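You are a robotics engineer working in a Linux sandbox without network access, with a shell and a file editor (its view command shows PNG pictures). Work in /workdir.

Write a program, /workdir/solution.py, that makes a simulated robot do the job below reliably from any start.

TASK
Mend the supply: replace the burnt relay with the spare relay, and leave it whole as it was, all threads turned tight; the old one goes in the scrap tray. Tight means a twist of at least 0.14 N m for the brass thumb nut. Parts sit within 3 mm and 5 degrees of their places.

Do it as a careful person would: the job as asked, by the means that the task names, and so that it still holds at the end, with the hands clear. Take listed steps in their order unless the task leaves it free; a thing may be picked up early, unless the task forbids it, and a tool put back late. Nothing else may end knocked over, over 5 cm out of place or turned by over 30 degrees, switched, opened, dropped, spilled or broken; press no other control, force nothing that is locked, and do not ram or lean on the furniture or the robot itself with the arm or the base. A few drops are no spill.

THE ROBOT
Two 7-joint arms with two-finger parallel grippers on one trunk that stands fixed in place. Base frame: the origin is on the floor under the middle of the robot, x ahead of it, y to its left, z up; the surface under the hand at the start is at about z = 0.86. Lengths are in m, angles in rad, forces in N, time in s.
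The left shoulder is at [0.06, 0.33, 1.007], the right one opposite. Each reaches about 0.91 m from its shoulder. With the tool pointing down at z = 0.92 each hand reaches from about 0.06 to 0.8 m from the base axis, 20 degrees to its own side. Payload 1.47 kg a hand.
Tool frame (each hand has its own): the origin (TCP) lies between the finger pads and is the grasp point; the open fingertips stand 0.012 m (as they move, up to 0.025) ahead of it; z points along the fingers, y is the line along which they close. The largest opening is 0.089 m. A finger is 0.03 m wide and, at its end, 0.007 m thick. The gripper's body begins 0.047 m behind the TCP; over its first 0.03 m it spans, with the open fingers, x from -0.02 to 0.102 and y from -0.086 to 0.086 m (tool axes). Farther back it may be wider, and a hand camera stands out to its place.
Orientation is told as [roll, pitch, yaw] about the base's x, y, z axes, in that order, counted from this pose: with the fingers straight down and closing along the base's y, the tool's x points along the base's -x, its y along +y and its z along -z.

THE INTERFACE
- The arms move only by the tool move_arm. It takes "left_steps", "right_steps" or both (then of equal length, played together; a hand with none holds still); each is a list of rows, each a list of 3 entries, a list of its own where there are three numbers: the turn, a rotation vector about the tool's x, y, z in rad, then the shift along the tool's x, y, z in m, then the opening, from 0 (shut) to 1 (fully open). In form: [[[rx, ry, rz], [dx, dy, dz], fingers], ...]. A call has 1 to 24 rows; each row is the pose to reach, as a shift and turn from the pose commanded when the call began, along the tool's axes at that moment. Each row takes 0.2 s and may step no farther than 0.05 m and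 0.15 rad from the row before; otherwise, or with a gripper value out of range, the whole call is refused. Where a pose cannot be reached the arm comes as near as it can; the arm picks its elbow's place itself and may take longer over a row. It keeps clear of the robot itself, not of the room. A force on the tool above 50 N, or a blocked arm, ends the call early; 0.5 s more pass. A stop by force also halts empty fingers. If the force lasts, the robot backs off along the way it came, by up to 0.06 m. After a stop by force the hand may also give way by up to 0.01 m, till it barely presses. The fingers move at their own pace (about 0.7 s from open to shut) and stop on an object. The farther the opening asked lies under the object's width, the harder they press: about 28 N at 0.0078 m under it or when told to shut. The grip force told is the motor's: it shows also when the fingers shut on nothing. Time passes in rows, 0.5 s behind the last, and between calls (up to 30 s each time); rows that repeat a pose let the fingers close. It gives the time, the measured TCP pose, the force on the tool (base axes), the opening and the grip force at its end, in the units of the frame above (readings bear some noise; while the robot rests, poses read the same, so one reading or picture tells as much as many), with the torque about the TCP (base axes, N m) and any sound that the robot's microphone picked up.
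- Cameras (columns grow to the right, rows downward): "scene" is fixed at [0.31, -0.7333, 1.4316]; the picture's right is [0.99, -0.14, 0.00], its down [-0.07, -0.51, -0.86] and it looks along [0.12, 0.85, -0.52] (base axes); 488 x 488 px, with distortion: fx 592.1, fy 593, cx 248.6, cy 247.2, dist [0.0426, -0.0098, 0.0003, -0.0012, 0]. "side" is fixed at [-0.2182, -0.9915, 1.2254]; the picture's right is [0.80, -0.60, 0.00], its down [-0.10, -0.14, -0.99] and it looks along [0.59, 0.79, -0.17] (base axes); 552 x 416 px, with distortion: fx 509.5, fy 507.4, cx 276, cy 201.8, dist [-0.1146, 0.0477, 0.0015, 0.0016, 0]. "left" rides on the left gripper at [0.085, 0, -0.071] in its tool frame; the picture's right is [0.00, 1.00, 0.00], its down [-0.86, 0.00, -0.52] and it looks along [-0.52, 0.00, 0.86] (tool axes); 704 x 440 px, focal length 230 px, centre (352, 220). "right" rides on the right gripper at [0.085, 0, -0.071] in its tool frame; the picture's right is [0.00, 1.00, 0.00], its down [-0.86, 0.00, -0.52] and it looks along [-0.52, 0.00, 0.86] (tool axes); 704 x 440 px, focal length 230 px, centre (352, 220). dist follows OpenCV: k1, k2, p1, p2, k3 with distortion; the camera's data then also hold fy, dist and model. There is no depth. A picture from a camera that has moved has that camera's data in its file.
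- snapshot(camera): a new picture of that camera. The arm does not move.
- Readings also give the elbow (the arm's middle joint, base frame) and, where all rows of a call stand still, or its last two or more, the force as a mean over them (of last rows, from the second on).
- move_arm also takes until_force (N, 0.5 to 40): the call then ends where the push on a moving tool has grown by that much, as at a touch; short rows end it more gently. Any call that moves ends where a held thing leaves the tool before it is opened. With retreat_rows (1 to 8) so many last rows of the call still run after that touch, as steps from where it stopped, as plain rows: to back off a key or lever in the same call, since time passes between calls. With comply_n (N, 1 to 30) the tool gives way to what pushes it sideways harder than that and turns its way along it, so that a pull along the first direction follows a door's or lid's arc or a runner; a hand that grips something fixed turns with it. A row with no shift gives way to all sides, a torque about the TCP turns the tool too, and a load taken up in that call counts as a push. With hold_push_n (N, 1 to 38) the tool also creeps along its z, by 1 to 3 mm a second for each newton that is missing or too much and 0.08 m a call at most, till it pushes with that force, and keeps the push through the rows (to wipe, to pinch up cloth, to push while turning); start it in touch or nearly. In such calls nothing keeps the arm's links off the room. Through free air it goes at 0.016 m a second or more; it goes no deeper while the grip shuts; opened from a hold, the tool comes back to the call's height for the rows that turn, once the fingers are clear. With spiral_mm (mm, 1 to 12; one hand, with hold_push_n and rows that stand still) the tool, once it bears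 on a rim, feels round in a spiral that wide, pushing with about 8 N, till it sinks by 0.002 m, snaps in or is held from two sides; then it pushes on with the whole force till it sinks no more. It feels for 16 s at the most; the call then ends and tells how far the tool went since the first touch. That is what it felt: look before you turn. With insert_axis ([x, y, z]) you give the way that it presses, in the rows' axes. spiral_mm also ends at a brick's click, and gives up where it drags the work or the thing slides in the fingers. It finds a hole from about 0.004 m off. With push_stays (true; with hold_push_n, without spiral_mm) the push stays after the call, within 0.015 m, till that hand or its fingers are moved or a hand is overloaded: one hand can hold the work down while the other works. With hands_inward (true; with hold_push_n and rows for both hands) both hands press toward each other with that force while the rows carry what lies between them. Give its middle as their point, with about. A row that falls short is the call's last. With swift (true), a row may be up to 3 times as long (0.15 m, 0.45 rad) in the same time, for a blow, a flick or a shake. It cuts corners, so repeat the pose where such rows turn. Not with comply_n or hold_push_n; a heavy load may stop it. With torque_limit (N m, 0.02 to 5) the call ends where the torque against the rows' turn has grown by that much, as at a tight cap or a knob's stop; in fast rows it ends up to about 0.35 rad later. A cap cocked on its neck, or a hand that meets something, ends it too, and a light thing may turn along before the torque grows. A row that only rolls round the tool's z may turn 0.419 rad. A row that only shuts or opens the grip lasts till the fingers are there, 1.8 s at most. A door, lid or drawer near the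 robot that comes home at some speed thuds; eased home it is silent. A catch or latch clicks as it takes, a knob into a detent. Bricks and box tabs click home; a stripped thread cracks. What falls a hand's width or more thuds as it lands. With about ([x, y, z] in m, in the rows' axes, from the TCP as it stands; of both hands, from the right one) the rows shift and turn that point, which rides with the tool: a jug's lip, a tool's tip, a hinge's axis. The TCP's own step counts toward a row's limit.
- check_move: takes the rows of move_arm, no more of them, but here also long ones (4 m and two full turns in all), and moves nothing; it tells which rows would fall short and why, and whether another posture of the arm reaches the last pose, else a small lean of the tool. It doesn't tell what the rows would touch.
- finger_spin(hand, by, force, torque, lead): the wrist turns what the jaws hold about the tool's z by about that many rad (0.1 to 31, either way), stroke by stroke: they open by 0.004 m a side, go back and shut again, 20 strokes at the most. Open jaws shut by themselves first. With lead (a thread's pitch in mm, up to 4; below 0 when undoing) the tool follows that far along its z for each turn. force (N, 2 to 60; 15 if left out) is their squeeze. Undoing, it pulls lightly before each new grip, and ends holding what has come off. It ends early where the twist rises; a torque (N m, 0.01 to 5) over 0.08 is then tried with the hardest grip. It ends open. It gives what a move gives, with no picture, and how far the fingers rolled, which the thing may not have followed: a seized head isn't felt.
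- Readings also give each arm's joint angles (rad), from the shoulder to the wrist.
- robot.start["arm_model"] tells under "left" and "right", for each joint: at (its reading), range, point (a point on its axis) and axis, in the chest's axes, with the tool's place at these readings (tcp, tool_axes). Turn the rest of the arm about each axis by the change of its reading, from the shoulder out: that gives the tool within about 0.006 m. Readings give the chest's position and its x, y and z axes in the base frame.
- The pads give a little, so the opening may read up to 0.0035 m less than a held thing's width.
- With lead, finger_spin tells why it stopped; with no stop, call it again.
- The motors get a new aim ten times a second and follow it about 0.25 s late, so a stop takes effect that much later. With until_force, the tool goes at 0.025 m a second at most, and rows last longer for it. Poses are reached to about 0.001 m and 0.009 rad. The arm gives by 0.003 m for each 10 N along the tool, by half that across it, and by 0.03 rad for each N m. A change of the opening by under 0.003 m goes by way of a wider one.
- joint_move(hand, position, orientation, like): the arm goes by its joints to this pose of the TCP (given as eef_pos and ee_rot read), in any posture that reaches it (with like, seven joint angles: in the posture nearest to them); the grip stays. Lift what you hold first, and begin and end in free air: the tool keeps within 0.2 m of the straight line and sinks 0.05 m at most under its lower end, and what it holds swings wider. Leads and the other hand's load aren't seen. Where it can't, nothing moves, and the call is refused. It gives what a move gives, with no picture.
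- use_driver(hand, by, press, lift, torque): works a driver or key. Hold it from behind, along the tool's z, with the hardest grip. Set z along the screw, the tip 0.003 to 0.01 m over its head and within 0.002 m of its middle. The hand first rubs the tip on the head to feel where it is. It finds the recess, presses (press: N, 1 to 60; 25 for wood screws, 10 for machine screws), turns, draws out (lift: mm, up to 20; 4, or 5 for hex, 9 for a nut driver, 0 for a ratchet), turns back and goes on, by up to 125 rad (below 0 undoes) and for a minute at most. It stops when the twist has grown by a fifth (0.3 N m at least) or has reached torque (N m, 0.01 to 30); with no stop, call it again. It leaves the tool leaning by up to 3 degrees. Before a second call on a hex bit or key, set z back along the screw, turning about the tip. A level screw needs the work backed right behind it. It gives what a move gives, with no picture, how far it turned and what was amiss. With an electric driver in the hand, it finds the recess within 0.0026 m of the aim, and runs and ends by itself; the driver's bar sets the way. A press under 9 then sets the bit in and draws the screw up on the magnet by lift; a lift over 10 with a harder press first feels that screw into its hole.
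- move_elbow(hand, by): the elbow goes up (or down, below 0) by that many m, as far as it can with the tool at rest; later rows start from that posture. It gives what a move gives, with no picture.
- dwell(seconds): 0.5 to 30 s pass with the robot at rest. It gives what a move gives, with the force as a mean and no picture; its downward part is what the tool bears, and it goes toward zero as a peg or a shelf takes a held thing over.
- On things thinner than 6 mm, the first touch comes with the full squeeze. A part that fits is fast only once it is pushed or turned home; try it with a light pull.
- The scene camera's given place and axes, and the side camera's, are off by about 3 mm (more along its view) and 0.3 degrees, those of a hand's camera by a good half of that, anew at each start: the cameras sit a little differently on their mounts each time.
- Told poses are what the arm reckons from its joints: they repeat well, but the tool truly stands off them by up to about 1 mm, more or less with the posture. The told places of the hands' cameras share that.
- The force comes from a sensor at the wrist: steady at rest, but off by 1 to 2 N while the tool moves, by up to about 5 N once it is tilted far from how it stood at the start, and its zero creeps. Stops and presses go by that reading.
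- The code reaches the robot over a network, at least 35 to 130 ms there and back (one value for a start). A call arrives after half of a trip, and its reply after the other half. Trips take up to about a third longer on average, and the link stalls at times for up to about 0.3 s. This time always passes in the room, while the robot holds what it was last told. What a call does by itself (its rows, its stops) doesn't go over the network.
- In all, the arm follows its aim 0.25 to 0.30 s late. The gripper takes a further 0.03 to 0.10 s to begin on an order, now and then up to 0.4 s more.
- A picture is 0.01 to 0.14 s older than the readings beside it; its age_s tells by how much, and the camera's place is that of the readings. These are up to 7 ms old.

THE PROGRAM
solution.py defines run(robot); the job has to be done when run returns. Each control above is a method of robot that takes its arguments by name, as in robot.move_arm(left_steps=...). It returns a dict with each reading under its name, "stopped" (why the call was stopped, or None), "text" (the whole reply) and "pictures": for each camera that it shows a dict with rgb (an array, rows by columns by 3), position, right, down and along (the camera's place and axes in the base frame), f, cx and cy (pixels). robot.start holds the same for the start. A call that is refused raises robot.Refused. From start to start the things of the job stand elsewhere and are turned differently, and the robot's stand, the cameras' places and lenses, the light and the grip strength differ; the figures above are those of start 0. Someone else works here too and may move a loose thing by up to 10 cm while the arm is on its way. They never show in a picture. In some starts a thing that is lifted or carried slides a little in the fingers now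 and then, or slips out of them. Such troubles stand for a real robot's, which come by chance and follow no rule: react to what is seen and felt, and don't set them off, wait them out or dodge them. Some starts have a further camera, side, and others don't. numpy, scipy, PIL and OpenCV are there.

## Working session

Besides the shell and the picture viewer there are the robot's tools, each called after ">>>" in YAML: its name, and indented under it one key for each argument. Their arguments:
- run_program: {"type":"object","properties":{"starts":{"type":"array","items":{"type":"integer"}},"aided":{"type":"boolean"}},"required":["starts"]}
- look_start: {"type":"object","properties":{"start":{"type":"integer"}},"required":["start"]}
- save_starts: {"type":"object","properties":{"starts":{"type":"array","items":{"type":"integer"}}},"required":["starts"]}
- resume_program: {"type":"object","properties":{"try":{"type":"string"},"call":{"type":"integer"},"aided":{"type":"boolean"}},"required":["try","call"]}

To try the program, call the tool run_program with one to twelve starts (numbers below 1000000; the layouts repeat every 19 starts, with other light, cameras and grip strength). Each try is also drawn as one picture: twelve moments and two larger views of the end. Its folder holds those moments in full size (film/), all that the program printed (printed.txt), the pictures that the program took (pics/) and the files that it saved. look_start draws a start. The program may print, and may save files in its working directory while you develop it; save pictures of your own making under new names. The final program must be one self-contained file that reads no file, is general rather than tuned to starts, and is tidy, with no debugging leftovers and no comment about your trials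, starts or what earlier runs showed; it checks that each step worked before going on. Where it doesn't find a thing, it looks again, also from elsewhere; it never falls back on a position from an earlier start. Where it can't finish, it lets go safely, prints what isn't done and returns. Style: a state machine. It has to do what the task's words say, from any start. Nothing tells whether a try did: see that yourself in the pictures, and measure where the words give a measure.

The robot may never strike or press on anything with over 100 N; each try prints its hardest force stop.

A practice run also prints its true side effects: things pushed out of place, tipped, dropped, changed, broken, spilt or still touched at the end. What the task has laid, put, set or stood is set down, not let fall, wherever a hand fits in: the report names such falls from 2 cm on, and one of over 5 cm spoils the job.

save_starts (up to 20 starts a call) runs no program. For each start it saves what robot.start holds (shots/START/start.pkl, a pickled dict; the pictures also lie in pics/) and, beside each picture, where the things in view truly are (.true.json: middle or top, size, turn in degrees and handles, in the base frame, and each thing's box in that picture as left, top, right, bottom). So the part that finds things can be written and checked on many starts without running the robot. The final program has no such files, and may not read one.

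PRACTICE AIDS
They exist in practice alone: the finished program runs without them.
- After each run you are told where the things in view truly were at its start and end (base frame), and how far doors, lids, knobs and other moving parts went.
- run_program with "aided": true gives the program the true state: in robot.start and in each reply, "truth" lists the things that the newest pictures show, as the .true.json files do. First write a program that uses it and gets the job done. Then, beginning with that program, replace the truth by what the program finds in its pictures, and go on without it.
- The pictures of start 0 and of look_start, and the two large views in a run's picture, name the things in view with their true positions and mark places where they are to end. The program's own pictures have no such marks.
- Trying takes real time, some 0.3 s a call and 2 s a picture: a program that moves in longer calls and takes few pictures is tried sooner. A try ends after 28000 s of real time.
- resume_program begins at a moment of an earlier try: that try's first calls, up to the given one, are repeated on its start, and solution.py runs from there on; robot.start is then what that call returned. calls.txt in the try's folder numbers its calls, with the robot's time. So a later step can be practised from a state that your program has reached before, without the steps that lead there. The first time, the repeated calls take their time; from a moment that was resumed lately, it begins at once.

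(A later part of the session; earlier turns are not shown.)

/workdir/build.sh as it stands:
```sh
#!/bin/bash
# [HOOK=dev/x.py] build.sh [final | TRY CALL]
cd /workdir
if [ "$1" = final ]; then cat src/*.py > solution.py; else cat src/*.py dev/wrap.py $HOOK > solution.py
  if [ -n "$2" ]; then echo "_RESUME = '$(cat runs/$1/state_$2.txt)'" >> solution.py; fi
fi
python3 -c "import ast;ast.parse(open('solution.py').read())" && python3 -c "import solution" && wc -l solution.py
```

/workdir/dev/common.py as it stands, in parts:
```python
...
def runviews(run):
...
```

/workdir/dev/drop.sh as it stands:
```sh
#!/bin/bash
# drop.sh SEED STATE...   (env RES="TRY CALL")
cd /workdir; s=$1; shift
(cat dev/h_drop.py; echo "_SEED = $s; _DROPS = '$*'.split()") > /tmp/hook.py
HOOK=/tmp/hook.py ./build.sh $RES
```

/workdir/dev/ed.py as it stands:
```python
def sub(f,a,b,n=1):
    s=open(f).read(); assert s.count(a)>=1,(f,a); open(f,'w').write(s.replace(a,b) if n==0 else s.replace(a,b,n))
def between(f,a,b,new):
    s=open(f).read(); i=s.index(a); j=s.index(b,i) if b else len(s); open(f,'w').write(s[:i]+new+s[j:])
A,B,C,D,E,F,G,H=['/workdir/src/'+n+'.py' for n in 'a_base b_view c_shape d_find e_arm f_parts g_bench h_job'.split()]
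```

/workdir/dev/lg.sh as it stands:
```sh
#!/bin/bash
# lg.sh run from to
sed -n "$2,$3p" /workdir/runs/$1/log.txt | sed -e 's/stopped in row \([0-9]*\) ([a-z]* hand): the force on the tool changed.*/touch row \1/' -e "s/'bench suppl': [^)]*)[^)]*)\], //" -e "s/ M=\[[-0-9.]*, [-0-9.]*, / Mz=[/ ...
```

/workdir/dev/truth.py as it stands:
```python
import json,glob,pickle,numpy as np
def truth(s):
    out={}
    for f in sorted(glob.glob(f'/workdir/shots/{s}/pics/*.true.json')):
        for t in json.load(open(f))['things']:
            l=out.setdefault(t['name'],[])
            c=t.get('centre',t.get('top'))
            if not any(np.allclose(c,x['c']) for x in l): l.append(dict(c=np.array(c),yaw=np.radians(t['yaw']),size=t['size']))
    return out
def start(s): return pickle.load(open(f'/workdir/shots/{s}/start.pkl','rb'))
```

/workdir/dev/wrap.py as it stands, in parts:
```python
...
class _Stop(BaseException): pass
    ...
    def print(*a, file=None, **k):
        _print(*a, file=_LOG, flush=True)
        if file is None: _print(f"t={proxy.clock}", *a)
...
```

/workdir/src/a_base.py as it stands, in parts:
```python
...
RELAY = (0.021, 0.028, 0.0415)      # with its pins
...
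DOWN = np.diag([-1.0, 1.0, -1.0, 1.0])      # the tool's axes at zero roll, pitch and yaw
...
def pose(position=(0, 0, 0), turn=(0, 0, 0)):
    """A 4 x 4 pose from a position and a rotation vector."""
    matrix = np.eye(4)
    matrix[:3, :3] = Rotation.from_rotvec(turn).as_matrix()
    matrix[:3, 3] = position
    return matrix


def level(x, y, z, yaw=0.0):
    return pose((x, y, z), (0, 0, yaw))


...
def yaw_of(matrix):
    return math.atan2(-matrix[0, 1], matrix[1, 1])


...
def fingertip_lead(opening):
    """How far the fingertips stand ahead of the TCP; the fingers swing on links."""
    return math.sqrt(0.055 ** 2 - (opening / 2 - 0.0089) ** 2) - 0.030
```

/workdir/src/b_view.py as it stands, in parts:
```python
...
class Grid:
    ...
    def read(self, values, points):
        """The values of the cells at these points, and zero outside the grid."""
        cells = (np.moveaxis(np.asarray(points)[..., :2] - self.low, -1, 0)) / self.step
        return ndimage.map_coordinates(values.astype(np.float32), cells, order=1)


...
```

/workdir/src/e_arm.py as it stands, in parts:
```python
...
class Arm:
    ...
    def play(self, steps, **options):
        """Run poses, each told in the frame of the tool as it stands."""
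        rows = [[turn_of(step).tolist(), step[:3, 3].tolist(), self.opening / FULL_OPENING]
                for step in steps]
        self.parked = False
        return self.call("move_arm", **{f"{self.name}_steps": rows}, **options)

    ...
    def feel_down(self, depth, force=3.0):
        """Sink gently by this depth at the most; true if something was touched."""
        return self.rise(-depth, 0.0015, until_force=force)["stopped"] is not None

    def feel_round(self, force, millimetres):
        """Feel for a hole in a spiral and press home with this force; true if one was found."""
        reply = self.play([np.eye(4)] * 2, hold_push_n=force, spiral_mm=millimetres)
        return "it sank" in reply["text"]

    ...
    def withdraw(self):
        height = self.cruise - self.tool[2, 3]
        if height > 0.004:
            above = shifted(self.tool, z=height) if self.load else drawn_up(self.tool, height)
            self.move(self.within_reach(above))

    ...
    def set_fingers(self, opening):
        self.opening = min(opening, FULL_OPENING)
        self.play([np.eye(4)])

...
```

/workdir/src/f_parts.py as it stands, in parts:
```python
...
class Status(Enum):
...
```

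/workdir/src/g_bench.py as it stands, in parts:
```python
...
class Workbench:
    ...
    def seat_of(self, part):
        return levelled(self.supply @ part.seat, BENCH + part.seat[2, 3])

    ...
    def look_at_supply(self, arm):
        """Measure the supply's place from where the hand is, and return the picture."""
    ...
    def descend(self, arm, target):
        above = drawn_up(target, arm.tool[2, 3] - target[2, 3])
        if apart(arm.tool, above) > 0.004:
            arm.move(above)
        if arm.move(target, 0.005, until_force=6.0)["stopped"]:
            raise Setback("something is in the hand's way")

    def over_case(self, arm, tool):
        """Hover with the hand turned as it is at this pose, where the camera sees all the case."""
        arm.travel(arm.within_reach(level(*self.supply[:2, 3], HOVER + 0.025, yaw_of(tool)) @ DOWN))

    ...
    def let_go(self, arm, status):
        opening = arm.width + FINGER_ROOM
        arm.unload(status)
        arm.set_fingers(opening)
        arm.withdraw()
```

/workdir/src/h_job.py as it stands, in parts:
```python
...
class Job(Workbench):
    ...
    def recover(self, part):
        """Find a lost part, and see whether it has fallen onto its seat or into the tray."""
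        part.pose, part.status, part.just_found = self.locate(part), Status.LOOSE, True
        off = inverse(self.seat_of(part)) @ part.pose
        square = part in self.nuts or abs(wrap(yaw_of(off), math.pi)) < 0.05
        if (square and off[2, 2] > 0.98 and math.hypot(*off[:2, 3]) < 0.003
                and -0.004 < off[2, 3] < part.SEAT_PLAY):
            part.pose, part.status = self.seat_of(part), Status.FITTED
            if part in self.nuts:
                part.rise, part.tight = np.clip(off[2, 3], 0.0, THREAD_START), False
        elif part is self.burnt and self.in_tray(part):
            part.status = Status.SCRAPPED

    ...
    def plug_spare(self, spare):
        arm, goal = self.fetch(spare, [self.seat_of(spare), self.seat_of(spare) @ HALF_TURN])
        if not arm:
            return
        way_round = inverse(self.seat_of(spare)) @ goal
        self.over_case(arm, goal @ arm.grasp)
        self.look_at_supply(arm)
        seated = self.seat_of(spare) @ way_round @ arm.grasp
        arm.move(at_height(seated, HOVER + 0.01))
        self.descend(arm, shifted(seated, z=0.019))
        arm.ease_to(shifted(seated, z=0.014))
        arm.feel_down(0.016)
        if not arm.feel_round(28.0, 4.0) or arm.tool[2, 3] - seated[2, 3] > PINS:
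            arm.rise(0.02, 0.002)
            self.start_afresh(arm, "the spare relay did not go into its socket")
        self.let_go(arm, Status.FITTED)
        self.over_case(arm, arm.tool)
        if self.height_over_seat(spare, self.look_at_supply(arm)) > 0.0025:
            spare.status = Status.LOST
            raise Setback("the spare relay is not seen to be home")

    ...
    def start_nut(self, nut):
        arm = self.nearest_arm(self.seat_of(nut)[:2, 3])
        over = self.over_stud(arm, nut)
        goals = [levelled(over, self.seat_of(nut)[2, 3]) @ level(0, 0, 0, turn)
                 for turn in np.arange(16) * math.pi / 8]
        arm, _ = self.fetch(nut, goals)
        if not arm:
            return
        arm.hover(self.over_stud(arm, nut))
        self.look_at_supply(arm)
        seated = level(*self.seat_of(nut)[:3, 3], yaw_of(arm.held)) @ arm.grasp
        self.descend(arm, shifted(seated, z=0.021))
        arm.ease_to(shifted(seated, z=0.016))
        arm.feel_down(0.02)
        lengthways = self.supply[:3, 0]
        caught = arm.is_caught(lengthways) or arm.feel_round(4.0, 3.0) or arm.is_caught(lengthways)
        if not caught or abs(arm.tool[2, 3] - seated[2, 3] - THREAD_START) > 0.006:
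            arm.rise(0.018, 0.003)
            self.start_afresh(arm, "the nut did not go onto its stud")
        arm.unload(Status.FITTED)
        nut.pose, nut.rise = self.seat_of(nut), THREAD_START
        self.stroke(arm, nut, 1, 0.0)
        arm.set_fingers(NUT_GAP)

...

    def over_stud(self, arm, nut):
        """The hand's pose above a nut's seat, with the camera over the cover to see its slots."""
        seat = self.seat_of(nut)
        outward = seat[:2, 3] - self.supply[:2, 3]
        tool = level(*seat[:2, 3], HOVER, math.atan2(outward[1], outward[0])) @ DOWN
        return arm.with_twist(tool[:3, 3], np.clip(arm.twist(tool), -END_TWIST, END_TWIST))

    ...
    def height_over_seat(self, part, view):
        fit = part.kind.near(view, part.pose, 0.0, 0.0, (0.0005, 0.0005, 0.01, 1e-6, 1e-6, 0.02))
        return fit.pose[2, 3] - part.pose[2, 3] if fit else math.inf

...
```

```bash
cd /workdir && python3 - <<'E'
exec(open('/workdir/dev/common.py').read())
for run in ('029_start34','031_start34'):
    last=None
    for m in runviews(run):
        t=m['truth'].get('spare relay')
        if t!=last: print(run,m['call'],m['state'],t,m['truth'].get('supply cover'))
        last=t
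E
dev/lg.sh 031_start34 205 228 210 | grep -v SNAP
```

```text
029_start34 7 SURVEY [[[0.433, -0.361, 0.881], -58.0, 0]] [[[0.471, -0.153, 0.935], -51.0, 0]]
031_start34 148 RECOVER [[[0.433, -0.361, 0.881], -58.0, 0]] [[[0.447, -0.293, 0.904], -51.0, 36]]
031_start34 178 PARK_COVER [[[0.41, -0.38, 0.874], -52.0, 90]] [[[0.47, -0.541, 0.994], -72.0, 0]]
031_start34 263 RECOVER [[[0.474, -0.686, 0.874], -131.0, 90]] [[[0.47, -0.539, 0.871], -72.0, 0]]
031_start34 302 RECOVER [[[0.471, -0.686, 0.881], -130.0, 0]] [[[0.47, -0.539, 0.871], -72.0, 0]]
031_start34 338 PLUG_SPARE [[[0.471, -0.154, 0.984], -51.0, 0]] [[[0.47, -0.539, 0.871], -72.0, 0]]
031_start34 351 PLUG_SPARE [[[0.492, -0.18, 0.895], -51.0, 3]] [[[0.47, -0.539, 0.871], -72.0, 0]]
031_start34 489 TIGHTEN_NUT [[[0.492, -0.181, 0.895], -51.0, 2]] [[[0.47, -0.154, 0.935], -51.0, 0]]
  335 t=648.5 joint r {} p=[0.4707, -0.2874, 1.0075] r=[0.0, 0.004, 1.878] F=[0.1, 0.3, -1.1] Mz=[0.0] w=0.0279 g=27.9
  336 t=649.6 joint r {} p=[0.4711, -0.1534, 1.0102] r=[0.0, -0.004, 2.255] F=[-0.3, 0.3, -0.8] Mz=[0.0] w=0.0279 g=27.7
    near THE_CASE from [0.4712 -0.1539 0.8598 yaw -50.99 tilt 0.05] -> [0.4709 -0.1547 0.8594 yaw -51.70 tilt 0.15] s=0.98 n=132 d=0.08
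  339 t=653.0 move_ r {n: 2, rz: 0.011, d: [35.5, 0.7, 14.9], o: 0.0} p=[0.4935, -0.1818, 0.9951] r=[0.002, 0.002, 2.248] F=[-0.3, 0.2, -1.1] Mz=[0.01] w=0.0279 g=28.5
  340 t=656.1 move_ r {until_force: 6.0, n: 12, rz: 0.006, d: [0.4, 0.8, 55.3], o: 0.0} p=[0.4933, -0.1826, 0.9393] r=[-0.005, 0.0, 2.239] F=[-0.5, 0.4, -0.7] Mz=[0.01] w=0.0279 g=27.9
  341 t=657.0 move_ r {n: 1, rz: -0.003, d: [0.0, 0.3, 0.5], o: 0.0} p=[0.4932, -0.1827, 0.9391] r=[0.003, 0.0, 2.239] F=[-0.3, 0.3, -1.2] Mz=[0.01] w=0.0279 g=28.0
  342 t=658.2 move_ r {n: 1, rz: -0.003, d: [0.0, 0.1, 2.3], o: 0.0} p=[0.4925, -0.1831, 0.9368] r=[-0.001, 0.005, 2.243] F=[-0.3, -0.1, -1.0] Mz=[0.0] w=0.0279 g=27.4
  343 t=659.1 move_ r {n: 1, rz: 0.001, d: [0.1, -0.7, 2.0], o: 0.0} p=[0.4936, -0.1821, 0.9348] r=[0.0, 0.003, 2.243] F=[-0.2, 0.5, -0.8] Mz=[0.01] w=0.0279 g=28.4
  344 t=660.0 move_ r {n: 1, rz: 0.001, d: [0.2, 0.8, 0.0], o: 0.0} p=[0.4929, -0.1828, 0.9347] r=[0.0, 0.003, 2.243] F=[-0.3, 0.4, -0.9] Mz=[0.0] w=0.0279 g=28.2
  345 t=662.4 move_ r {until_force: 3.0, n: 11, rz: -0.0, d: [-0.0, 0.0, 16.0], o: 0.0} p=[0.4933, -0.1826, 0.926] r=[-0.001, 0.003, 2.243] F=[0.3, 0.6, -1.1] Mz=[0.01] w=0.0279 g=28.2
      > touch row 9
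  346 t=675.9 move_ r {hold_push_n: 28.0, spiral_mm: 4.0, n: 2, rz: 0.0, d: [0.0, 0.0, 0.0], o: 0.0} p=[0.493, -0.1801, 0.9211] r=[0.018, 0.047, 2.245] F=[-0.8, 0.2, -0.8] Mz=[-0.01] w=0.0279 g=28.1
      > the right tool went since the first touch: [-0.0003, 0.0022, -0.0045]
      > heard: snap
      > stopped in row 2 (right hand): it sank and bears again, or is held from two sides; the commanded pose is now the measured one
  347 t=676.9 move_ r {n: 1, rz: 0.0, d: [0.0, 0.0, 0.0], o: 41.9} p=[0.4931, -0.1801, 0.9211] r=[0.018, 0.047, 2.245] F=[-0.3, 0.5, -0.7] Mz=[0.02] w=0.042 g=0.0
  348 t=678.2 move_ r {n: 3, rz: -0.0, d: [3.0, -0.0, -63.8], o: 41.9} p=[0.4936, -0.179, 0.9848] r=[0.021, 0.049, 2.244] F=[0.1, 0.4, -0.9] Mz=[0.0] w=0.042 g=0.1
  349 t=679.2 joint r {} p=[0.4713, -0.1547, 1.0104] r=[0.002, 0.005, 2.243] F=[0.0, 0.6, -0.5] Mz=[-0.01] w=0.042 g=0.1
    near THE_CASE from [0.4709 -0.1547 0.8594 yaw -51.70 tilt 0.15] -> [0.4708 -0.1545 0.8598 yaw -51.74 tilt 0.11] s=0.94 n=143 d=0.08
    near THE_SPARE from [0.4931 -0.1828 0.8737 yaw -51.74 tilt 0.00] -> [0.4932 -0.1824 0.8765 yaw -51.72 tilt 0.00] s=1.00 n=56 d=0.17
    height spare relay 2.83
PLUG_SPARE: the spare relay is not seen to be home.
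```

```bash
cd /workdir && grep -h -B2 -A1 "hold_push_n': 28" runs/02[4-9]*/log.txt runs/03*/log.txt | grep -E "hold_push|went since" | sed -e 's/.*} p=/p=/' -e 's/ M=.*//' -e 's/.*first touch://' | paste - - | cut -c1-150; for r in runs/02[4-9]* runs/03*; do grep END $r/log.txt | grep -o "'spare relay': [^)]*)" | tr '\n' ' '; done; echo; dev/lg.sh 031_start34 20 38 220 | grep -v SNAP
```

```text
p=[0.5204, 0.0013, 0.923] r=[0.005, -0.007, -1.213] F=[-10.0, -9.8, 28.2]	p=[0.5198, -0.0015, 0.9196] r=[0.019, 0.051, -1.215] F=[0.5, 0.0, 0.6]
 [-0.0009, -0.0027, -0.0045]	p=[0.5194, 0.0008, 0.919] r=[-0.005, -0.002, -1.222] F=[-0.1, -0.3, 0.3]
 [0.0006, -0.0027, -0.0066]	p=[0.5197, -0.0002, 0.9187] r=[-0.016, 0.002, -1.257] F=[-0.2, -0.4, 1.0]
 [-0.0021, -0.0018, -0.0065]	p=[0.5188, -0.0, 0.9186] r=[0.0, -0.014, -1.239] F=[0.1, -0.6, 0.9]
 [-0.0002, 0.0027, -0.0066]	p=[0.5177, -0.0007, 0.9185] r=[0.011, -0.008, -1.269] F=[1.0, 0.4, 0.1]
 [-0.0014, -0.0001, -0.0051]	p=[0.5177, 0.0018, 0.9249] r=[0.014, -0.005, -1.248] F=[-5.5, -5.1, 27.5]
p=[0.5171, -0.0003, 0.9178] r=[0.007, -0.004, -1.246] F=[-7.9, -7.3, 27.5]	p=[0.5205, 0.0014, 0.9237] r=[-0.003, -0.005, -1.204] F=[0.0, -0.9, 0.2]
 [-0.0003, 0.0, -0.005]	p=[0.5204, 0.0009, 0.9217] r=[0.0, -0.002, -1.213] F=[0.5, -0.4, 0.1]
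 [-0.0009, -0.0001, -0.005]	p=[0.5198, 0.0018, 0.9214] r=[-0.007, -0.014, -1.227] F=[0.5, -0.8, 0.3]
 [-0.0004, 0.0004, -0.0049]	p=[0.52, 0.0007, 0.921] r=[0.002, 0.007, -1.22] F=[0.7, 0.1, -1.9]
 [-0.0007, -0.0009, -0.0053]	p=[0.5214, 0.0008, 0.9213] r=[-0.007, 0.002, -1.203] F=[0.3, -1.1, 0.6]
 [-0.0008, -0.0008, -0.0053]	p=[0.5216, 0.001, 0.9213] r=[0.0, 0.005, -1.211] F=[0.7, -0.6, 0.5]
 [-0.0001, -0.0004, -0.0052]	p=[0.5212, 0.0019, 0.9209] r=[0.004, -0.009, -1.213] F=[0.6, -0.5, 0.6]
 [-0.0007, -0.0003, -0.005]	p=[0.5212, 0.0007, 0.9211] r=[-0.005, -0.002, -1.204] F=[-0.3, -0.9, 1.0]
 [-0.0005, -0.0004, -0.0053]	p=[0.5544, 0.0138, 0.9202] r=[0.012, -0.04, -1.707] F=[0.1, -0.5, 0.0]
 [-0.0002, 0.0013, -0.0048]	p=[0.6372, -0.0802, 0.9212] r=[0.0, -0.005, 1.318] F=[0.2, -1.4, 0.3]
 [0.0002, -0.0001, -0.0052]	p=[0.5918, -0.0016, 0.9208] r=[-0.01, 0.0, 1.637] F=[0.6, -0.1, 0.8]
 [-0.0012, -0.0001, -0.0052]	p=[0.5609, -0.1428, 0.9202] r=[0.005, 0.003, -2.019] F=[-1.0, -0.6, 0.1]
 [-0.0016, 0.0003, -0.005]	p=[0.5765, -0.0557, 0.92] r=[0.007, 0.007, -1.311] F=[-0.1, -0.5, 0.2]
 [-0.0002, -0.0003, -0.0051]	p=[0.4944, -0.2074, 0.9208] r=[-0.029, -0.024, 1.334] F=[0.4, -0.3, 0.4]
 [-0.0025, -0.0004, -0.0042]	p=[0.4876, 0.0552, 0.9198] r=[-0.007, -0.011, -0.391] F=[-0.2, -0.2, 0.4]
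 [-0.0005, -0.001, -0.0052]	p=[0.5749, -0.2163, 0.9226] r=[-0.01, 0.003, 1.167] F=[-0.4, -0.2, -0.1]
 [-0.001, 0.0006, -0.0053]	p=[0.5517, -0.0018, 0.9268] r=[-0.003, -0.009, -1.066] F=[-0.6, -0.8, -0.6]
 [0.0001, 0.0, -0.0048]	p=[0.5206, -0.2116, 0.92] r=[0.003, 0.0, -2.983] F=[-0.4, 0.2, 0.6]
 [-0.0014, 0.0001, -0.0056]	p=[0.493, -0.1801, 0.9211] r=[0.018, 0.047, 2.245] F=[-0.8, 0.2, -0.8]
 [-0.0003, 0.0022, -0.0045]	
'spare relay': [([0.507, 0.033, 0.987], 111.0, 0) 'spare relay': [([0.51, 0.033, 0.983], 111.0, 0) 'spare relay': [([0.585, -0.124, 0.894], 70.0, 0) 'spare relay': [([0.553, 0.01, 0.895], 82.0, 1) 'spare relay': [([0.638, -0.079, 0.894], -105.0, 0) 'spare relay': [([0.593, -0.003, 0.894], 94.0, 0) 'spare relay': [([0.561, -0.142, 0.894], 64.0, 0) 'spare relay': [([0.577, -0.055, 0.894], 105.0, 0) 'spare relay': [([0.495, -0.207, 0.895], 77.0, 2) 'spare relay': [([0.555, 0.012, 0.894], 83.0, 1) 'spare relay': [([0.461, -0.324, 0.881], -24.0, 0) 'spare relay': [([0.485, 0.048, 0.894], 156.0, 0) 'spare relay': [([0.575, -0.217, 0.894], -113.0, 0) 'spare relay': [([0.433, -0.361, 0.881], -58.0, 0) 'spare relay': [([0.552, -0.002, 0.894], -61.0, 1) 'spare relay': [([0.521, -0.212, 0.894], 99.0, 0) 'spare relay': [([0.492, -0.181, 0.895], -51.0, 2) 
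  163 t=310.4 joint r {} p=[0.4392, -0.3007, 0.985] r=[0.63, 0.002, -0.887] F=[0.6, 0.0, 0.1] Mz=[0.04] w=0.0279 g=0.1
    near THE_COVER from [0.4526 -0.2896 0.8954 yaw 129.05 tilt 35.89] -> [0.4522 -0.2892 0.8954 yaw 129.02 tilt 35.89] s=1.00 n=119 d=0.19
  166 t=314.0 move_ r {n: 2, rz: -0.001, d: [0.7, -38.3, -27.9], o: np.float64(28.0)} p=[0.4021, -0.3299, 0.9848] r=[0.623, 0.002, -0.888] F=[0.8, 0.7, -0.2] Mz=[0.01] w=0.0279 g=0.0
  167 t=317.7 move_ r {until_force: 6.0, n: 15, rz: 0.0, d: [-0.2, 0.2, 74.2], o: np.float64(28.0)} p=[0.4358, -0.3029, 0.9247] r=[0.627, 0.003, -0.886] F=[0.6, 0.5, 0.0] Mz=[0.02] w=0.0279 g=0.0
  168 t=318.6 move_ r {n: 1, rz: 0.001, d: [0.2, 0.2, 1.4], o: np.float64(28.0)} p=[0.4364, -0.3019, 0.9246] r=[0.628, 0.004, -0.886] F=[0.7, 0.2, 0.0] Mz=[0.04] w=0.0279 g=0.0
  169 t=319.4 move_ r {n: 1, rz: 0.001, d: [-0.2, -0.7, 3.1], o: np.float64(28.0)} p=[0.4378, -0.3018, 0.9217] r=[0.627, -0.004, -0.893] F=[0.5, 0.0, 0.0] Mz=[0.03] w=0.0279 g=0.0
  170 t=320.3 move_ r {n: 1, rz: -0.0, d: [0.7, 0.1, 2.6], o: np.float64(28.0)} p=[0.4379, -0.3006, 0.9192] r=[0.627, 0.003, -0.887] F=[0.6, 0.3, 0.1] Mz=[0.03] w=0.0279 g=0.0
  171 t=321.2 move_ r {n: 1, rz: 0.0, d: [-0.2, 0.9, 0.1], o: np.float64(28.0)} p=[0.4389, -0.2994, 0.9194] r=[0.627, 0.003, -0.887] F=[0.4, 0.1, -0.2] Mz=[0.03] w=0.0279 g=0.1
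  172 t=322.1 move_ r {n: 1, rz: 0.0, d: [-0.5, -0.5, -0.7], o: np.float64(28.0)} p=[0.4383, -0.3002, 0.9193] r=[0.627, 0.003, -0.887] F=[0.6, 0.3, -0.2] Mz=[0.02] w=0.0279 g=0.1
  173 t=323.4 move_ r {n: 1, rz: 0.0, d: [0.0, 0.0, 0.0], o: 0.0} p=[0.4387, -0.3006, 0.9195] r=[0.626, 0.002, -0.894] F=[0.8, -0.4, 0.2] Mz=[0.09] w=0.014 g=28.2
    free_place cover -> [0.4700 -0.5420 0.8600 yaw 107.66 tilt 0.00]
  174 t=325.3 move_ r {n: 4, rz: -0.0, d: [0.2, 54.6, -75.5], o: 0.0} p=[0.4379, -0.2997, 1.0131] r=[0.623, 0.0, -0.892] F=[0.5, 0.3, -2.0] Mz=[0.02] w=0.014 g=27.9
  175 t=327.0 joint r {} p=[0.4541, -0.421, 1.0127] r=[0.001, 0.002, -1.108] F=[-0.1, 0.1, -2.0] Mz=[0.01] w=0.014 g=28.1
  176 t=328.9 joint r {} p=[0.47, -0.5419, 1.0126] r=[-0.003, -0.005, -1.267] F=[-0.3, 0.2, -1.7] Mz=[0.01] w=0.014 g=27.8
    near THE_COVER from [0.4698 -0.5417 0.9827 yaw 107.67 tilt 0.18] -> [0.4701 -0.5437 0.9812 yaw 107.44 tilt 1.09] s=0.82 n=70 d=0.15
    load in tool [-0.0016 -0.0003 0.0314 yaw 179.96 tilt 1.33]
  179 t=336.3 move_ r {until_force: 5.0, n: 23, rz: -0.004, d: [2.8, 0.5, 113.2], o: 0.0} p=[0.4698, -0.5399, 0.8997] r=[0.003, -0.021, -1.267] F=[-0.2, 0.2, -2.3] Mz=[0.01] w=0.014 g=27.7
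```

```bash
cd /workdir && grep -h -A3 "hold_push_n': 28" runs/02[5-9]*/log.txt runs/03*/log.txt | grep -E "hold_push|heard" | sed -e 's/.*hold_push.*/P/' | tr -d '\n '; echo; grep -h "height spare" runs/02[3-9]*/log.txt runs/03*/log.txt | awk '{print $4}' | tr '\n' ' '; sed -n 1,60p dev/h_plug.py 2>/dev/null; ls dev
```

```text
P>heard:snapP>heard:snapP>heard:snapP>heard:snapP>heard:snapP>heard:snapP>heard:snapP>heard:snapP>heard:snapP>heard:snapP>heard:snapP>heard:snapP>heard:snapP>heard:snapP>heard:snapP>heard:snapP>heard:snapP>heard:snapP>heard:snap
-0.76 -0.80 -1.33 -0.75 -0.85 -0.90 0.33 -0.40 -0.12 -2.37 -0.66 0.74 -0.41 -0.09 2.83 
def _hook(proxy):
    def plug_spare(self, spare):
        arm, goal = self.fetch(spare, [self.seat_of(spare), self.seat_of(spare) @ HALF_TURN])
        way_round = inverse(self.seat_of(spare)) @ goal
        self.over_case(arm, goal @ arm.grasp)
        self.look_at_supply(arm)
        for bias, comply in _TRIALS:
            s0 = self.supply
            seated = self.seat_of(spare) @ way_round @ arm.grasp
            arm.move(at_height(seated, HOVER + 0.01))
            self.descend(arm, shifted(seated, z=0.016))
            arm.ease_to(shifted(seated, z=0.012))
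            arm.feel_down(0.014); z0 = arm.tool[2, 3] - seated[2, 3]; t0 = proxy.clock; a0 = arm.tool
            reply = arm.play([np.eye(4)] * 2, hold_push_n=28.0, spiral_mm=4.0)
            o = f"touch {1000*z0:.1f} end {1000*(arm.tool[2,3]-seated[2,3]):.1f} moved {np.round(1000*(inverse(a0)@arm.tool)[:2,3],1)} {'snap' in reply['text']}"
            self.let_go(arm, Status.FITTED)
            self.over_case(arm, goal @ spare.grasps()[0] if False else arm.tool); self.look_at_supply(arm); s1 = self.supply
            g = inverse(self.seat_of(spare)) @ seated; g[:3, 3] = (0, 0, 0.047)
            arm.move(at_height(spare.pose @ g, HOVER)); self.close_on(arm, spare, g)
            out = heading(arm.azimuth(arm.tool)); T = arm.tool
            steps = [inverse(T) @ shifted(T, *(out * bias / 1000 * min(1, z / 0.004)), z) for z in np.arange(1, 16) * 0.002]
            arm.play(steps, **({'comply_n': comply} if comply else {}))
            T2 = arm.tool
            self.over_case(arm, T); self.look_at_supply(arm)
            way_round = level(0, 0, 0, 0)
            print(bias, comply, o, 'plug', np.round(1000 * (s1 - s0)[:2, 3], 1), 'pull', np.round(1000 * (self.supply - s1)[:2, 3], 1), f"{math.degrees(yaw_of(self.supply)-yaw_of(s1)):.1f}", 'tool', np.round(1000 * (T2 - T)[:2, 3], 1))
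        raise _Stop
    Job.plug_spare = plug_spare
_HOOKS.append(_hook)
_TRIALS = [(0,2.0),(0,0),(1.5,0),(2.5,0),(1.5,2.0),(2.5,2.0),(0,1.0),(1.5,0)]
common.py
coverset.py
drop.sh
e1.py
e10.py
e11.py
e2.py
e3.py
e4.py
e5.py
e6.py
e7.py
e8.py
e9.py
ed.py
h_data.py
h_drop.py
h_lean.py
h_plug.py
lg.sh
m0.npy
mont.py
nutset.py
ortho.py
plib.py
rect.py
t_cover.py
t_lie.py
t_plan.py
t_slides.py
t_survey.py
truth.py
wrap.py
```

```bash
cd /workdir && dev/lg.sh 030_start28 186 212 200 | grep -v SNAP | sed -e 's/ F=.*//' -e 's/{.*}//' | cut -c1-150; grep "mount" runs/029_start28/log.txt; grep -h "near THE_COVER" runs/030_start28/log.txt runs/029_start28/log.txt | sed 's/.*->//' | grep 0.92
```

```text
=== START_NUT nut t=542.6 call 311
    grasp nut right [0.0000 0.0000 0.0270 yaw 22.50 tilt 0.00] clear 16.3
  312 t=544.5 move_ r  p=[0.5152, -0.1747, 0.9848] r=[0.0, 0.002, -1.415]
  313 t=546.2 joint r  p=[0.437, -0.2298, 0.9853] r=[0.003, -0.003, -0.81]
  314 t=548.0 joint r  p=[0.3593, -0.2849, 0.9852] r=[-0.002, 0.002, -0.25]
    near A_NUT from [0.3594 -0.2853 0.8600 yaw -36.60 tilt 0.00] -> [0.3597 -0.2856 0.8600 yaw -36.60 tilt 0.00] s=0.83 n=52 d=0.23
  317 t=552.0 move_ r  p=[0.3599, -0.2856, 0.9366] r=[0.003, -0.002, -0.239]
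    near A_NUT from [0.3597 -0.2856 0.8600 yaw -36.60 tilt 0.00] -> [0.3594 -0.2853 0.8600 yaw -36.60 tilt 0.00] s=0.93 n=52 d=0.17
  320 t=555.8 move_ r  p=[0.3591, -0.2855, 0.8923] r=[0.002, 0.0, -0.249]
  321 t=556.6 move_ r  p=[0.359, -0.2854, 0.8913] r=[0.004, 0.0, -0.249]
  322 t=557.5 move_ r  p=[0.3601, -0.2849, 0.8887] r=[-0.01, -0.002, -0.241]
  323 t=558.4 move_ r  p=[0.3594, -0.2857, 0.8867] r=[0.003, 0.0, -0.25]
  324 t=559.5 move_ r  p=[0.3594, -0.2856, 0.8865] r=[0.002, 0.0, -0.25]
  325 t=560.9 move_ r  p=[0.3584, -0.2858, 0.9864] r=[0.003, 0.0, -0.25]
  326 t=564.4 joint r  p=[0.43, -0.188, 0.9856] r=[-0.004, 0.005, -2.356]
  327 t=568.0 joint r  p=[0.5021, -0.0902, 0.985] r=[-0.002, 0.002, 1.733]
    near THE_COVER from [0.5160 -0.1752 0.9244 yaw -80.92 tilt 0.07] -> [0.5164 -0.1757 0.9252 yaw -80.92 tilt 0.20] s=0.89 n=80 d=0.15
  330 t=571.0 move_ r  p=[0.5031, -0.0905, 0.9742] r=[-0.002, 0.002, 1.733]
  331 t=572.0 move_ r  p=[0.5033, -0.0908, 0.9739] r=[0.011, -0.002, 1.733]
  332 t=572.9 move_ r  p=[0.5019, -0.0913, 0.9711] r=[-0.003, 0.0, 1.735]
  333 t=573.8 move_ r  p=[0.5031, -0.0903, 0.9703] r=[0.007, -0.003, 1.735]
  334 t=574.6 move_ r  p=[0.5029, -0.0901, 0.9692] r=[0.003, 0.003, 1.735]
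  335 t=575.5 move_ r  p=[0.5033, -0.0918, 0.969] r=[-0.005, 0.0, 1.735]
  336 t=577.5 move_ r  p=[0.5034, -0.0916, 0.9635] r=[-0.003, 0.0, 1.735]
    mount right [ 0.15 -1.1  -2.36] [-2.2  1.6  0.9]
    mount left [-1.87 -0.07  0.95] [-0.1  0.8  1. ]
 [0.5160 -0.1752 0.9244 yaw -80.92 tilt 0.07] s=0.97 n=69 d=0.18
 [0.5164 -0.1757 0.9252 yaw -80.92 tilt 0.20] s=0.89 n=80 d=0.15
 [0.5163 -0.1756 0.9255 yaw -80.92 tilt 0.37] s=0.90 n=88 d=0.15
 [0.5162 -0.1757 0.9250 yaw -80.91 tilt 0.59] s=0.91 n=88 d=0.15
 [0.5157 -0.1746 0.9252 yaw -80.90 tilt 0.35] s=0.91 n=78 d=0.15
 [0.5160 -0.1745 0.9252 yaw -80.87 tilt 0.12] s=0.91 n=78 d=0.15
 [0.5160 -0.1747 0.9252 yaw -80.85 tilt 0.05] s=0.94 n=88 d=0.16
 [0.5159 -0.1764 0.9240 yaw 99.58 tilt 0.09] s=0.93 n=119 d=0.21
 [0.5160 -0.1767 0.9253 yaw 99.58 tilt 0.26] s=0.88 n=88 d=0.15
 [0.5157 -0.1758 0.9253 yaw 99.55 tilt 0.11] s=0.91 n=78 d=0.16
 [0.5161 -0.1760 0.9243 yaw 99.73 tilt 0.09] s=0.97 n=71 d=0.18
```

```bash
cd /workdir && cat > /tmp/e.py <<'E'
exec(open('/workdir/dev/ed.py').read())
sub(H,'''arm.feel_round(4.0, 3.0)''','''arm.feel_round(4.0, 4.0)''')
sub(H,'''        self.let_go(arm, Status.FITTED)
        self.over_case(arm, arm.tool)
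''','''        self.let_go(arm, Status.FITTED)
        self.press_home(arm, spare)
        self.over_case(arm, arm.tool)
''')
sub(H,'''    def over_stud(self''','''    def press_home(self, arm, relay):
        """Press a relay flat onto its socket with the fingertips."""
        relay.pose = self.seat_of(relay)
        top = relay.pose[2, 3] + RELAY[2] + fingertip_lead(0.0)
        arm.set_fingers(0.0)
        self.descend(arm, level(*relay.pose[:2, 3], top + 0.01, yaw_of(arm.tool)) @ DOWN)
        arm.feel_down(0.014)
        arm.play([np.eye(4)] * 8, hold_push_n=20.0)
        arm.withdraw()
        arm.set_fingers(0.035)

    def over_stud(self''')
sub(H,'''off[2, 2] > 0.98''','''off[2, 2] > 0.999''')
E
python3 /tmp/e.py; ./build.sh 029_start35 142
```

```text
2148 solution.py
```

>>> resume_program:
  try: "029_start35"
  call: 142
  aided: true

```text
start 35: the program ran to its end; ended at 792 s after 347 calls; force stops 0; side effects: none; picture: runs/032_start35/film.png
truly, at the start (base frame, m): bench supply case middle [0.528, 0.025, 0.898], turned -60.0 degrees; supply cover middle [0.535, 0.029, 0.935], turned -60.0 degrees; spare relay middle [0.619, -0.222, 0.881], turned -117.0 degrees; brass thumb nut middle [0.492, 0.103, 0.933], turned -60.0 degrees; brass thumb nut middle [0.577, -0.046, 0.933], turned -60.0 degrees; burnt relay middle [0.552, -0.003, 0.894], turned -60.0 degrees; scrap top [0.499, 0.33, 0.864], turned -90.0 degrees; scrap tray middle [0.499, 0.33, 0.875], turned -90.0 degrees
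truly, at the end (base frame, m): bench supply case middle [0.526, 0.024, 0.898], turned -61.0 degrees; supply cover middle [0.534, 0.028, 0.935], turned -61.0 degrees; spare relay middle [0.551, -0.003, 0.894], turned -61.0 degrees; brass thumb nut middle [0.492, 0.104, 0.933], turned -168.0 degrees; brass thumb nut middle [0.575, -0.047, 0.933], turned 103.0 degrees; burnt relay middle [0.499, 0.33, 0.885], turned -45.0 degrees; scrap top [0.499, 0.33, 0.864], turned -90.0 degrees; scrap tray middle [0.499, 0.33, 0.875], turned -90.0 degrees
t=626.6 A nut is on its seat and bears a twist of 0.23 N m.
t=772.1 A nut is on its seat and bears a twist of 0.21 N m.
t=791.8 The supply is mended.
```

```bash
cd /workdir && n=$(grep -n "hold_push_n': 28" runs/032_start35/log.txt | cut -d: -f1); dev/lg.sh 032_start35 $n $((n+20)) 200 | grep -v SNAP;  for n in $(grep -n "=== TIGHTEN" runs/032_start35/log.txt | cut -d: -f1); do dev/lg.sh 032_start35 $((n-12)) $n 180; done
```

```text
  260 t=434.9 move_ r {hold_push_n: 28.0, spiral_mm: 4.0, n: 2, rz: 0.0, d: [0.0, 0.0, 0.0], o: 0.0} p=[0.5505, -0.0035, 0.9204] r=[0.01, 0.003, -1.07] F=[1.4, 0.3, -0.6] Mz=[0.01] w=0.0279 g=28.1
      > the right tool went since the first touch: [-0.0007, -0.0004, -0.0055]
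      > heard: snap
      > stopped in row 2 (right hand): it sank and bears again, or is held from two sides; the commanded pose is now the measured one
  261 t=435.9 move_ r {n: 1, rz: 0.0, d: [0.0, 0.0, 0.0], o: 41.9} p=[0.5504, -0.0035, 0.9203] r=[0.01, 0.003, -1.07] F=[0.3, 0.1, -0.9] Mz=[0.0] w=0.042 g=0.0
  262 t=437.1 move_ r {n: 3, rz: -0.0, d: [0.2, -0.0, -64.7], o: 41.9} p=[0.5494, -0.0034, 0.9847] r=[0.01, 0.003, -1.07] F=[0.3, 0.0, -1.5] Mz=[-0.01] w=0.042 g=0.2
  263 t=438.2 move_ r {n: 1, rz: 0.0, d: [0.0, 0.0, 0.0], o: 0.0} p=[0.5499, -0.0041, 0.9852] r=[0.01, 0.004, -1.071] F=[0.2, 0.1, -1.1] Mz=[0.0] w=0.0 g=23.1
  264 t=440.4 move_ r {until_force: 6.0, n: 8, rz: 0.0, d: [0.9, 0.9, 35.7], o: 0.0} p=[0.5508, -0.0018, 0.9497] r=[0.004, -0.002, -1.07] F=[0.3, -0.1, -1.1] Mz=[0.01] w=0.0 g=22.5
  265 t=443.1 move_ r {until_force: 3.0, n: 10, rz: -0.0, d: [0.0, -0.1, 14.0], o: 0.0} p=[0.5507, -0.0024, 0.939] r=[0.004, -0.002, -1.07] F=[0.0, -0.2, -0.5] Mz=[0.0] w=0.0 g=22.8
      > touch row 10
  266 t=445.3 move_ r {hold_push_n: 20.0, n: 8, rz: 0.0, d: [0.0, 0.0, 0.0], o: 0.0} p=[0.5509, -0.0021, 0.9389] r=[0.009, -0.005, -1.072] F=[-7.6, -7.1, 20.5] Mz=[0.01] w=0.0 g=21.9
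  267 t=446.3 move_ r {n: 2, rz: 0.0, d: [-0.2, -0.0, -46.1], o: 0.0} p=[0.5503, -0.0022, 0.9717] r=[0.005, -0.002, -1.072] F=[0.2, -0.1, -1.2] Mz=[0.0] w=0.0 g=23.0
  268 t=447.5 move_ r {n: 1, rz: 0.0, d: [0.0, 0.0, 0.0], o: 35.0} p=[0.5504, -0.0021, 0.9719] r=[0.005, -0.002, -1.07] F=[0.3, 0.0, -1.1] Mz=[0.0] w=0.0348 g=0.0
  269 t=448.3 move_ r {n: 1, rz: 0.0, d: [-0.0, 0.0, -13.1], o: 35.0} p=[0.5507, -0.0026, 0.9852] r=[0.005, -0.002, -1.07] F=[0.2, 0.1, -1.5] Mz=[0.0] w=0.0348 g=0.1
  270 t=449.2 joint r {} p=[0.5343, 0.0285, 1.0098] r=[0.003, -0.004, -1.071] F=[0.3, 0.1, -1.1] Mz=[0.0] w=0.0348 g=0.1
    near THE_CASE from [0.5334 0.0292 0.8595 yaw -61.78 tilt 0.07] -> [0.5335 0.0292 0.8597 yaw -61.79 tilt 0.06] s=0.96 n=142 d=0.08
    near THE_SPARE from [0.5505 -0.0025 0.8737 yaw -61.79 tilt 0.00] -> [0.5506 -0.0027 0.8738 yaw -61.79 tilt 0.00] s=1.00 n=56 d=0.26
    height spare relay 0.15
=== FIT_COVER cover t=450.2 call 272
    grasp cover right [0.0000 0.0000 0.0300 yaw 180.00 tilt 0.00] clear 31.4
  327 t=515.1 move_ r {n: 1, rz: -0.0, d: [-0.3, -0.4, -0.1], o: 0.0} p=[0.4942, 0.1033, 0.9705] r=[0.002, -0.009, 2.074] F=[0.2, 0.0, -1.4] Mz=[0.0] w=0.0213 g=28.0
  328 t=515.9 move_ r {n: 1, rz: 0.001, d: [-0.1, 0.6, -0.1], o: 0.0} p=[0.4925, 0.1033, 0.97] r=[0.002, -0.007, 2.074] F=[0.3, -0.1, -1.3] Mz=[0.0] w=0.0213 g=28.3
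  329 t=518.4 move_ r {until_force: 3.0, n: 14, rz: 0.0, d: [0.1, -0.0, 20.0], o: 0.0} p=[0.4923, 0.104, 0.9591] r=[0.002, -0.009, 2.074] F=[-0.2, 0.5, -0.9] Mz=[0.02] w=0.0213 g=2
      > touch row 10
  330 t=519.7 move_ r {until_force: 3.0, n: 7, rz: -0.0, d: [3.0, 0.0, -0.0], o: 0.0} p=[0.4923, 0.104, 0.9591] r=[0.002, -0.009, 2.074] F=[-0.6, 0.6, -1.0] Mz=[0.03] w=0.0213 g=27
      > touch row 3
  331 t=521.0 move_ r {until_force: 3.0, n: 6, rz: -0.0, d: [-3.0, -0.0, 0.0], o: 0.0} p=[0.4923, 0.104, 0.9591] r=[0.002, -0.009, 2.074] F=[-0.1, 0.0, -1.2] Mz=[-0.02] w=0.0213 g=
      > touch row 4
  332 t=521.8 move_ r {n: 1, rz: -0.0, d: [0.0, 0.0, 0.0], o: 0.0} p=[0.4923, 0.104, 0.9591] r=[0.002, -0.009, 2.074] F=[-0.2, -0.2, -1.1] Mz=[-0.02] w=0.0213 g=28.2
  333 t=522.6 move_ r {n: 1, rz: 0.0, d: [0.0, 0.0, 0.0], o: 0.0} p=[0.4923, 0.104, 0.9591] r=[0.002, -0.009, 2.074] F=[0.1, -0.2, -1.0] Mz=[-0.02] w=0.0213 g=27.9
  334 t=523.6 move_ r {n: 2, rz: 0.745, d: [0.0, 0.0, 0.1], o: 0.0} p=[0.4922, 0.104, 0.959] r=[0.002, -0.009, 1.326] F=[0.3, 0.0, -1.2] Mz=[-0.02] w=0.0213 g=28.0
  335 t=524.6 move_ r {n: 1, rz: 0.0, d: [0.0, 0.0, 0.0], o: 34.0} p=[0.4922, 0.104, 0.959] r=[0.002, -0.009, 1.326] F=[0.1, 0.0, -1.0] Mz=[0.01] w=0.0344 g=0.1
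=== TIGHTEN_NUT nut t=524.6 call 335
  413 t=657.0 move_ r {n: 1, rz: -0.0, d: [-0.2, -0.8, 2.1], o: 0.0} p=[0.5757, -0.0467, 0.9702] r=[0.002, 0.01, -1.068] F=[0.2, 0.1, -1.9] Mz=[0.0] w=0.0213 g=27.9
  414 t=659.6 move_ r {until_force: 3.0, n: 14, rz: -0.0, d: [-0.2, -0.0, 20.0], o: 0.0} p=[0.5759, -0.0471, 0.961] r=[0.0, 0.01, -1.068] F=[0.1, -0.1, -1.2] Mz=[0.01] w=0.0213 g=2
      > touch row 10
  415 t=661.4 move_ r {until_force: 3.0, n: 6, rz: -0.0, d: [-3.0, -0.0, -0.0], o: 0.0} p=[0.5767, -0.0499, 0.961] r=[0.0, 0.01, -1.068] F=[0.0, 0.0, -1.9] Mz=[-0.01] w=0.0213 g=28
  416 t=664.4 move_ r {until_force: 3.0, n: 12, rz: -0.0, d: [5.8, 0.7, 0.1], o: 0.0} p=[0.5745, -0.0447, 0.9612] r=[0.002, 0.01, -1.068] F=[0.2, -0.2, -1.6] Mz=[0.0] w=0.0213 g=28
  417 t=665.1 move_ r {n: 1, rz: -0.0, d: [-2.8, 0.1, 0.2], o: 0.0} p=[0.5768, -0.0472, 0.9612] r=[0.0, 0.01, -1.068] F=[0.1, 0.0, -1.6] Mz=[0.0] w=0.0213 g=28.3
  418 t=668.8 move_ r {hold_push_n: 4.0, spiral_mm: 4.0, n: 2, rz: 0.0, d: [0.0, 0.0, 0.0], o: 0.0} p=[0.5752, -0.0487, 0.9558] r=[-0.003, 0.004, -1.068] F=[0.1, 0.1, -1.4] Mz=[-0.
      > the right tool went since the first touch: [-0.0018, -0.0018, -0.0053]
      > stopped in row 2 (right hand): it sank and bears again, or is held from two sides; the commanded pose is now the measured one
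  419 t=669.5 move_ r {n: 1, rz: 0.0, d: [0.0, 0.0, 0.0], o: 0.0} p=[0.5752, -0.0487, 0.9558] r=[-0.003, 0.004, -1.068] F=[0.0, 0.1, -1.6] Mz=[-0.01] w=0.0213 g=28.4
  420 t=672.3 move_ r {n: 11, rz: -2.109, d: [0.0, 0.0, 0.5], o: 0.0} p=[0.5751, -0.0464, 0.9555] r=[0.005, -0.002, 1.04] F=[1.3, 3.1, -2.7] Mz=[0.0] w=0.0213 g=27.6
  421 t=673.7 move_ r {n: 1, rz: 0.0, d: [0.0, 0.0, 0.0], o: 34.0} p=[0.5752, -0.0464, 0.9556] r=[0.005, -0.002, 1.033] F=[0.0, 0.1, -1.3] Mz=[-0.01] w=0.0344 g=0.1
=== TIGHTEN_NUT nut t=673.7 call 421
```

```bash
cd /workdir && cat > /tmp/e.py <<'E'
exec(open('/workdir/dev/ed.py').read())
sub(H,'''        self.press_home(arm, spare)
''','')
between(H,'''    def press_home(''','''    def over_stud(''','')
sub(H,'''if self.height_over_seat(spare, self.look_at_supply(arm)) > 0.0025:''','''if abs(self.height_over_seat(spare, self.look_at_supply(arm))) > 0.0025:''')
E
python3 /tmp/e.py; dev/drop.sh 5 SCRAP_RELAY PLUG_SPARE PARK_COVER
```

```text
2169 solution.py
```

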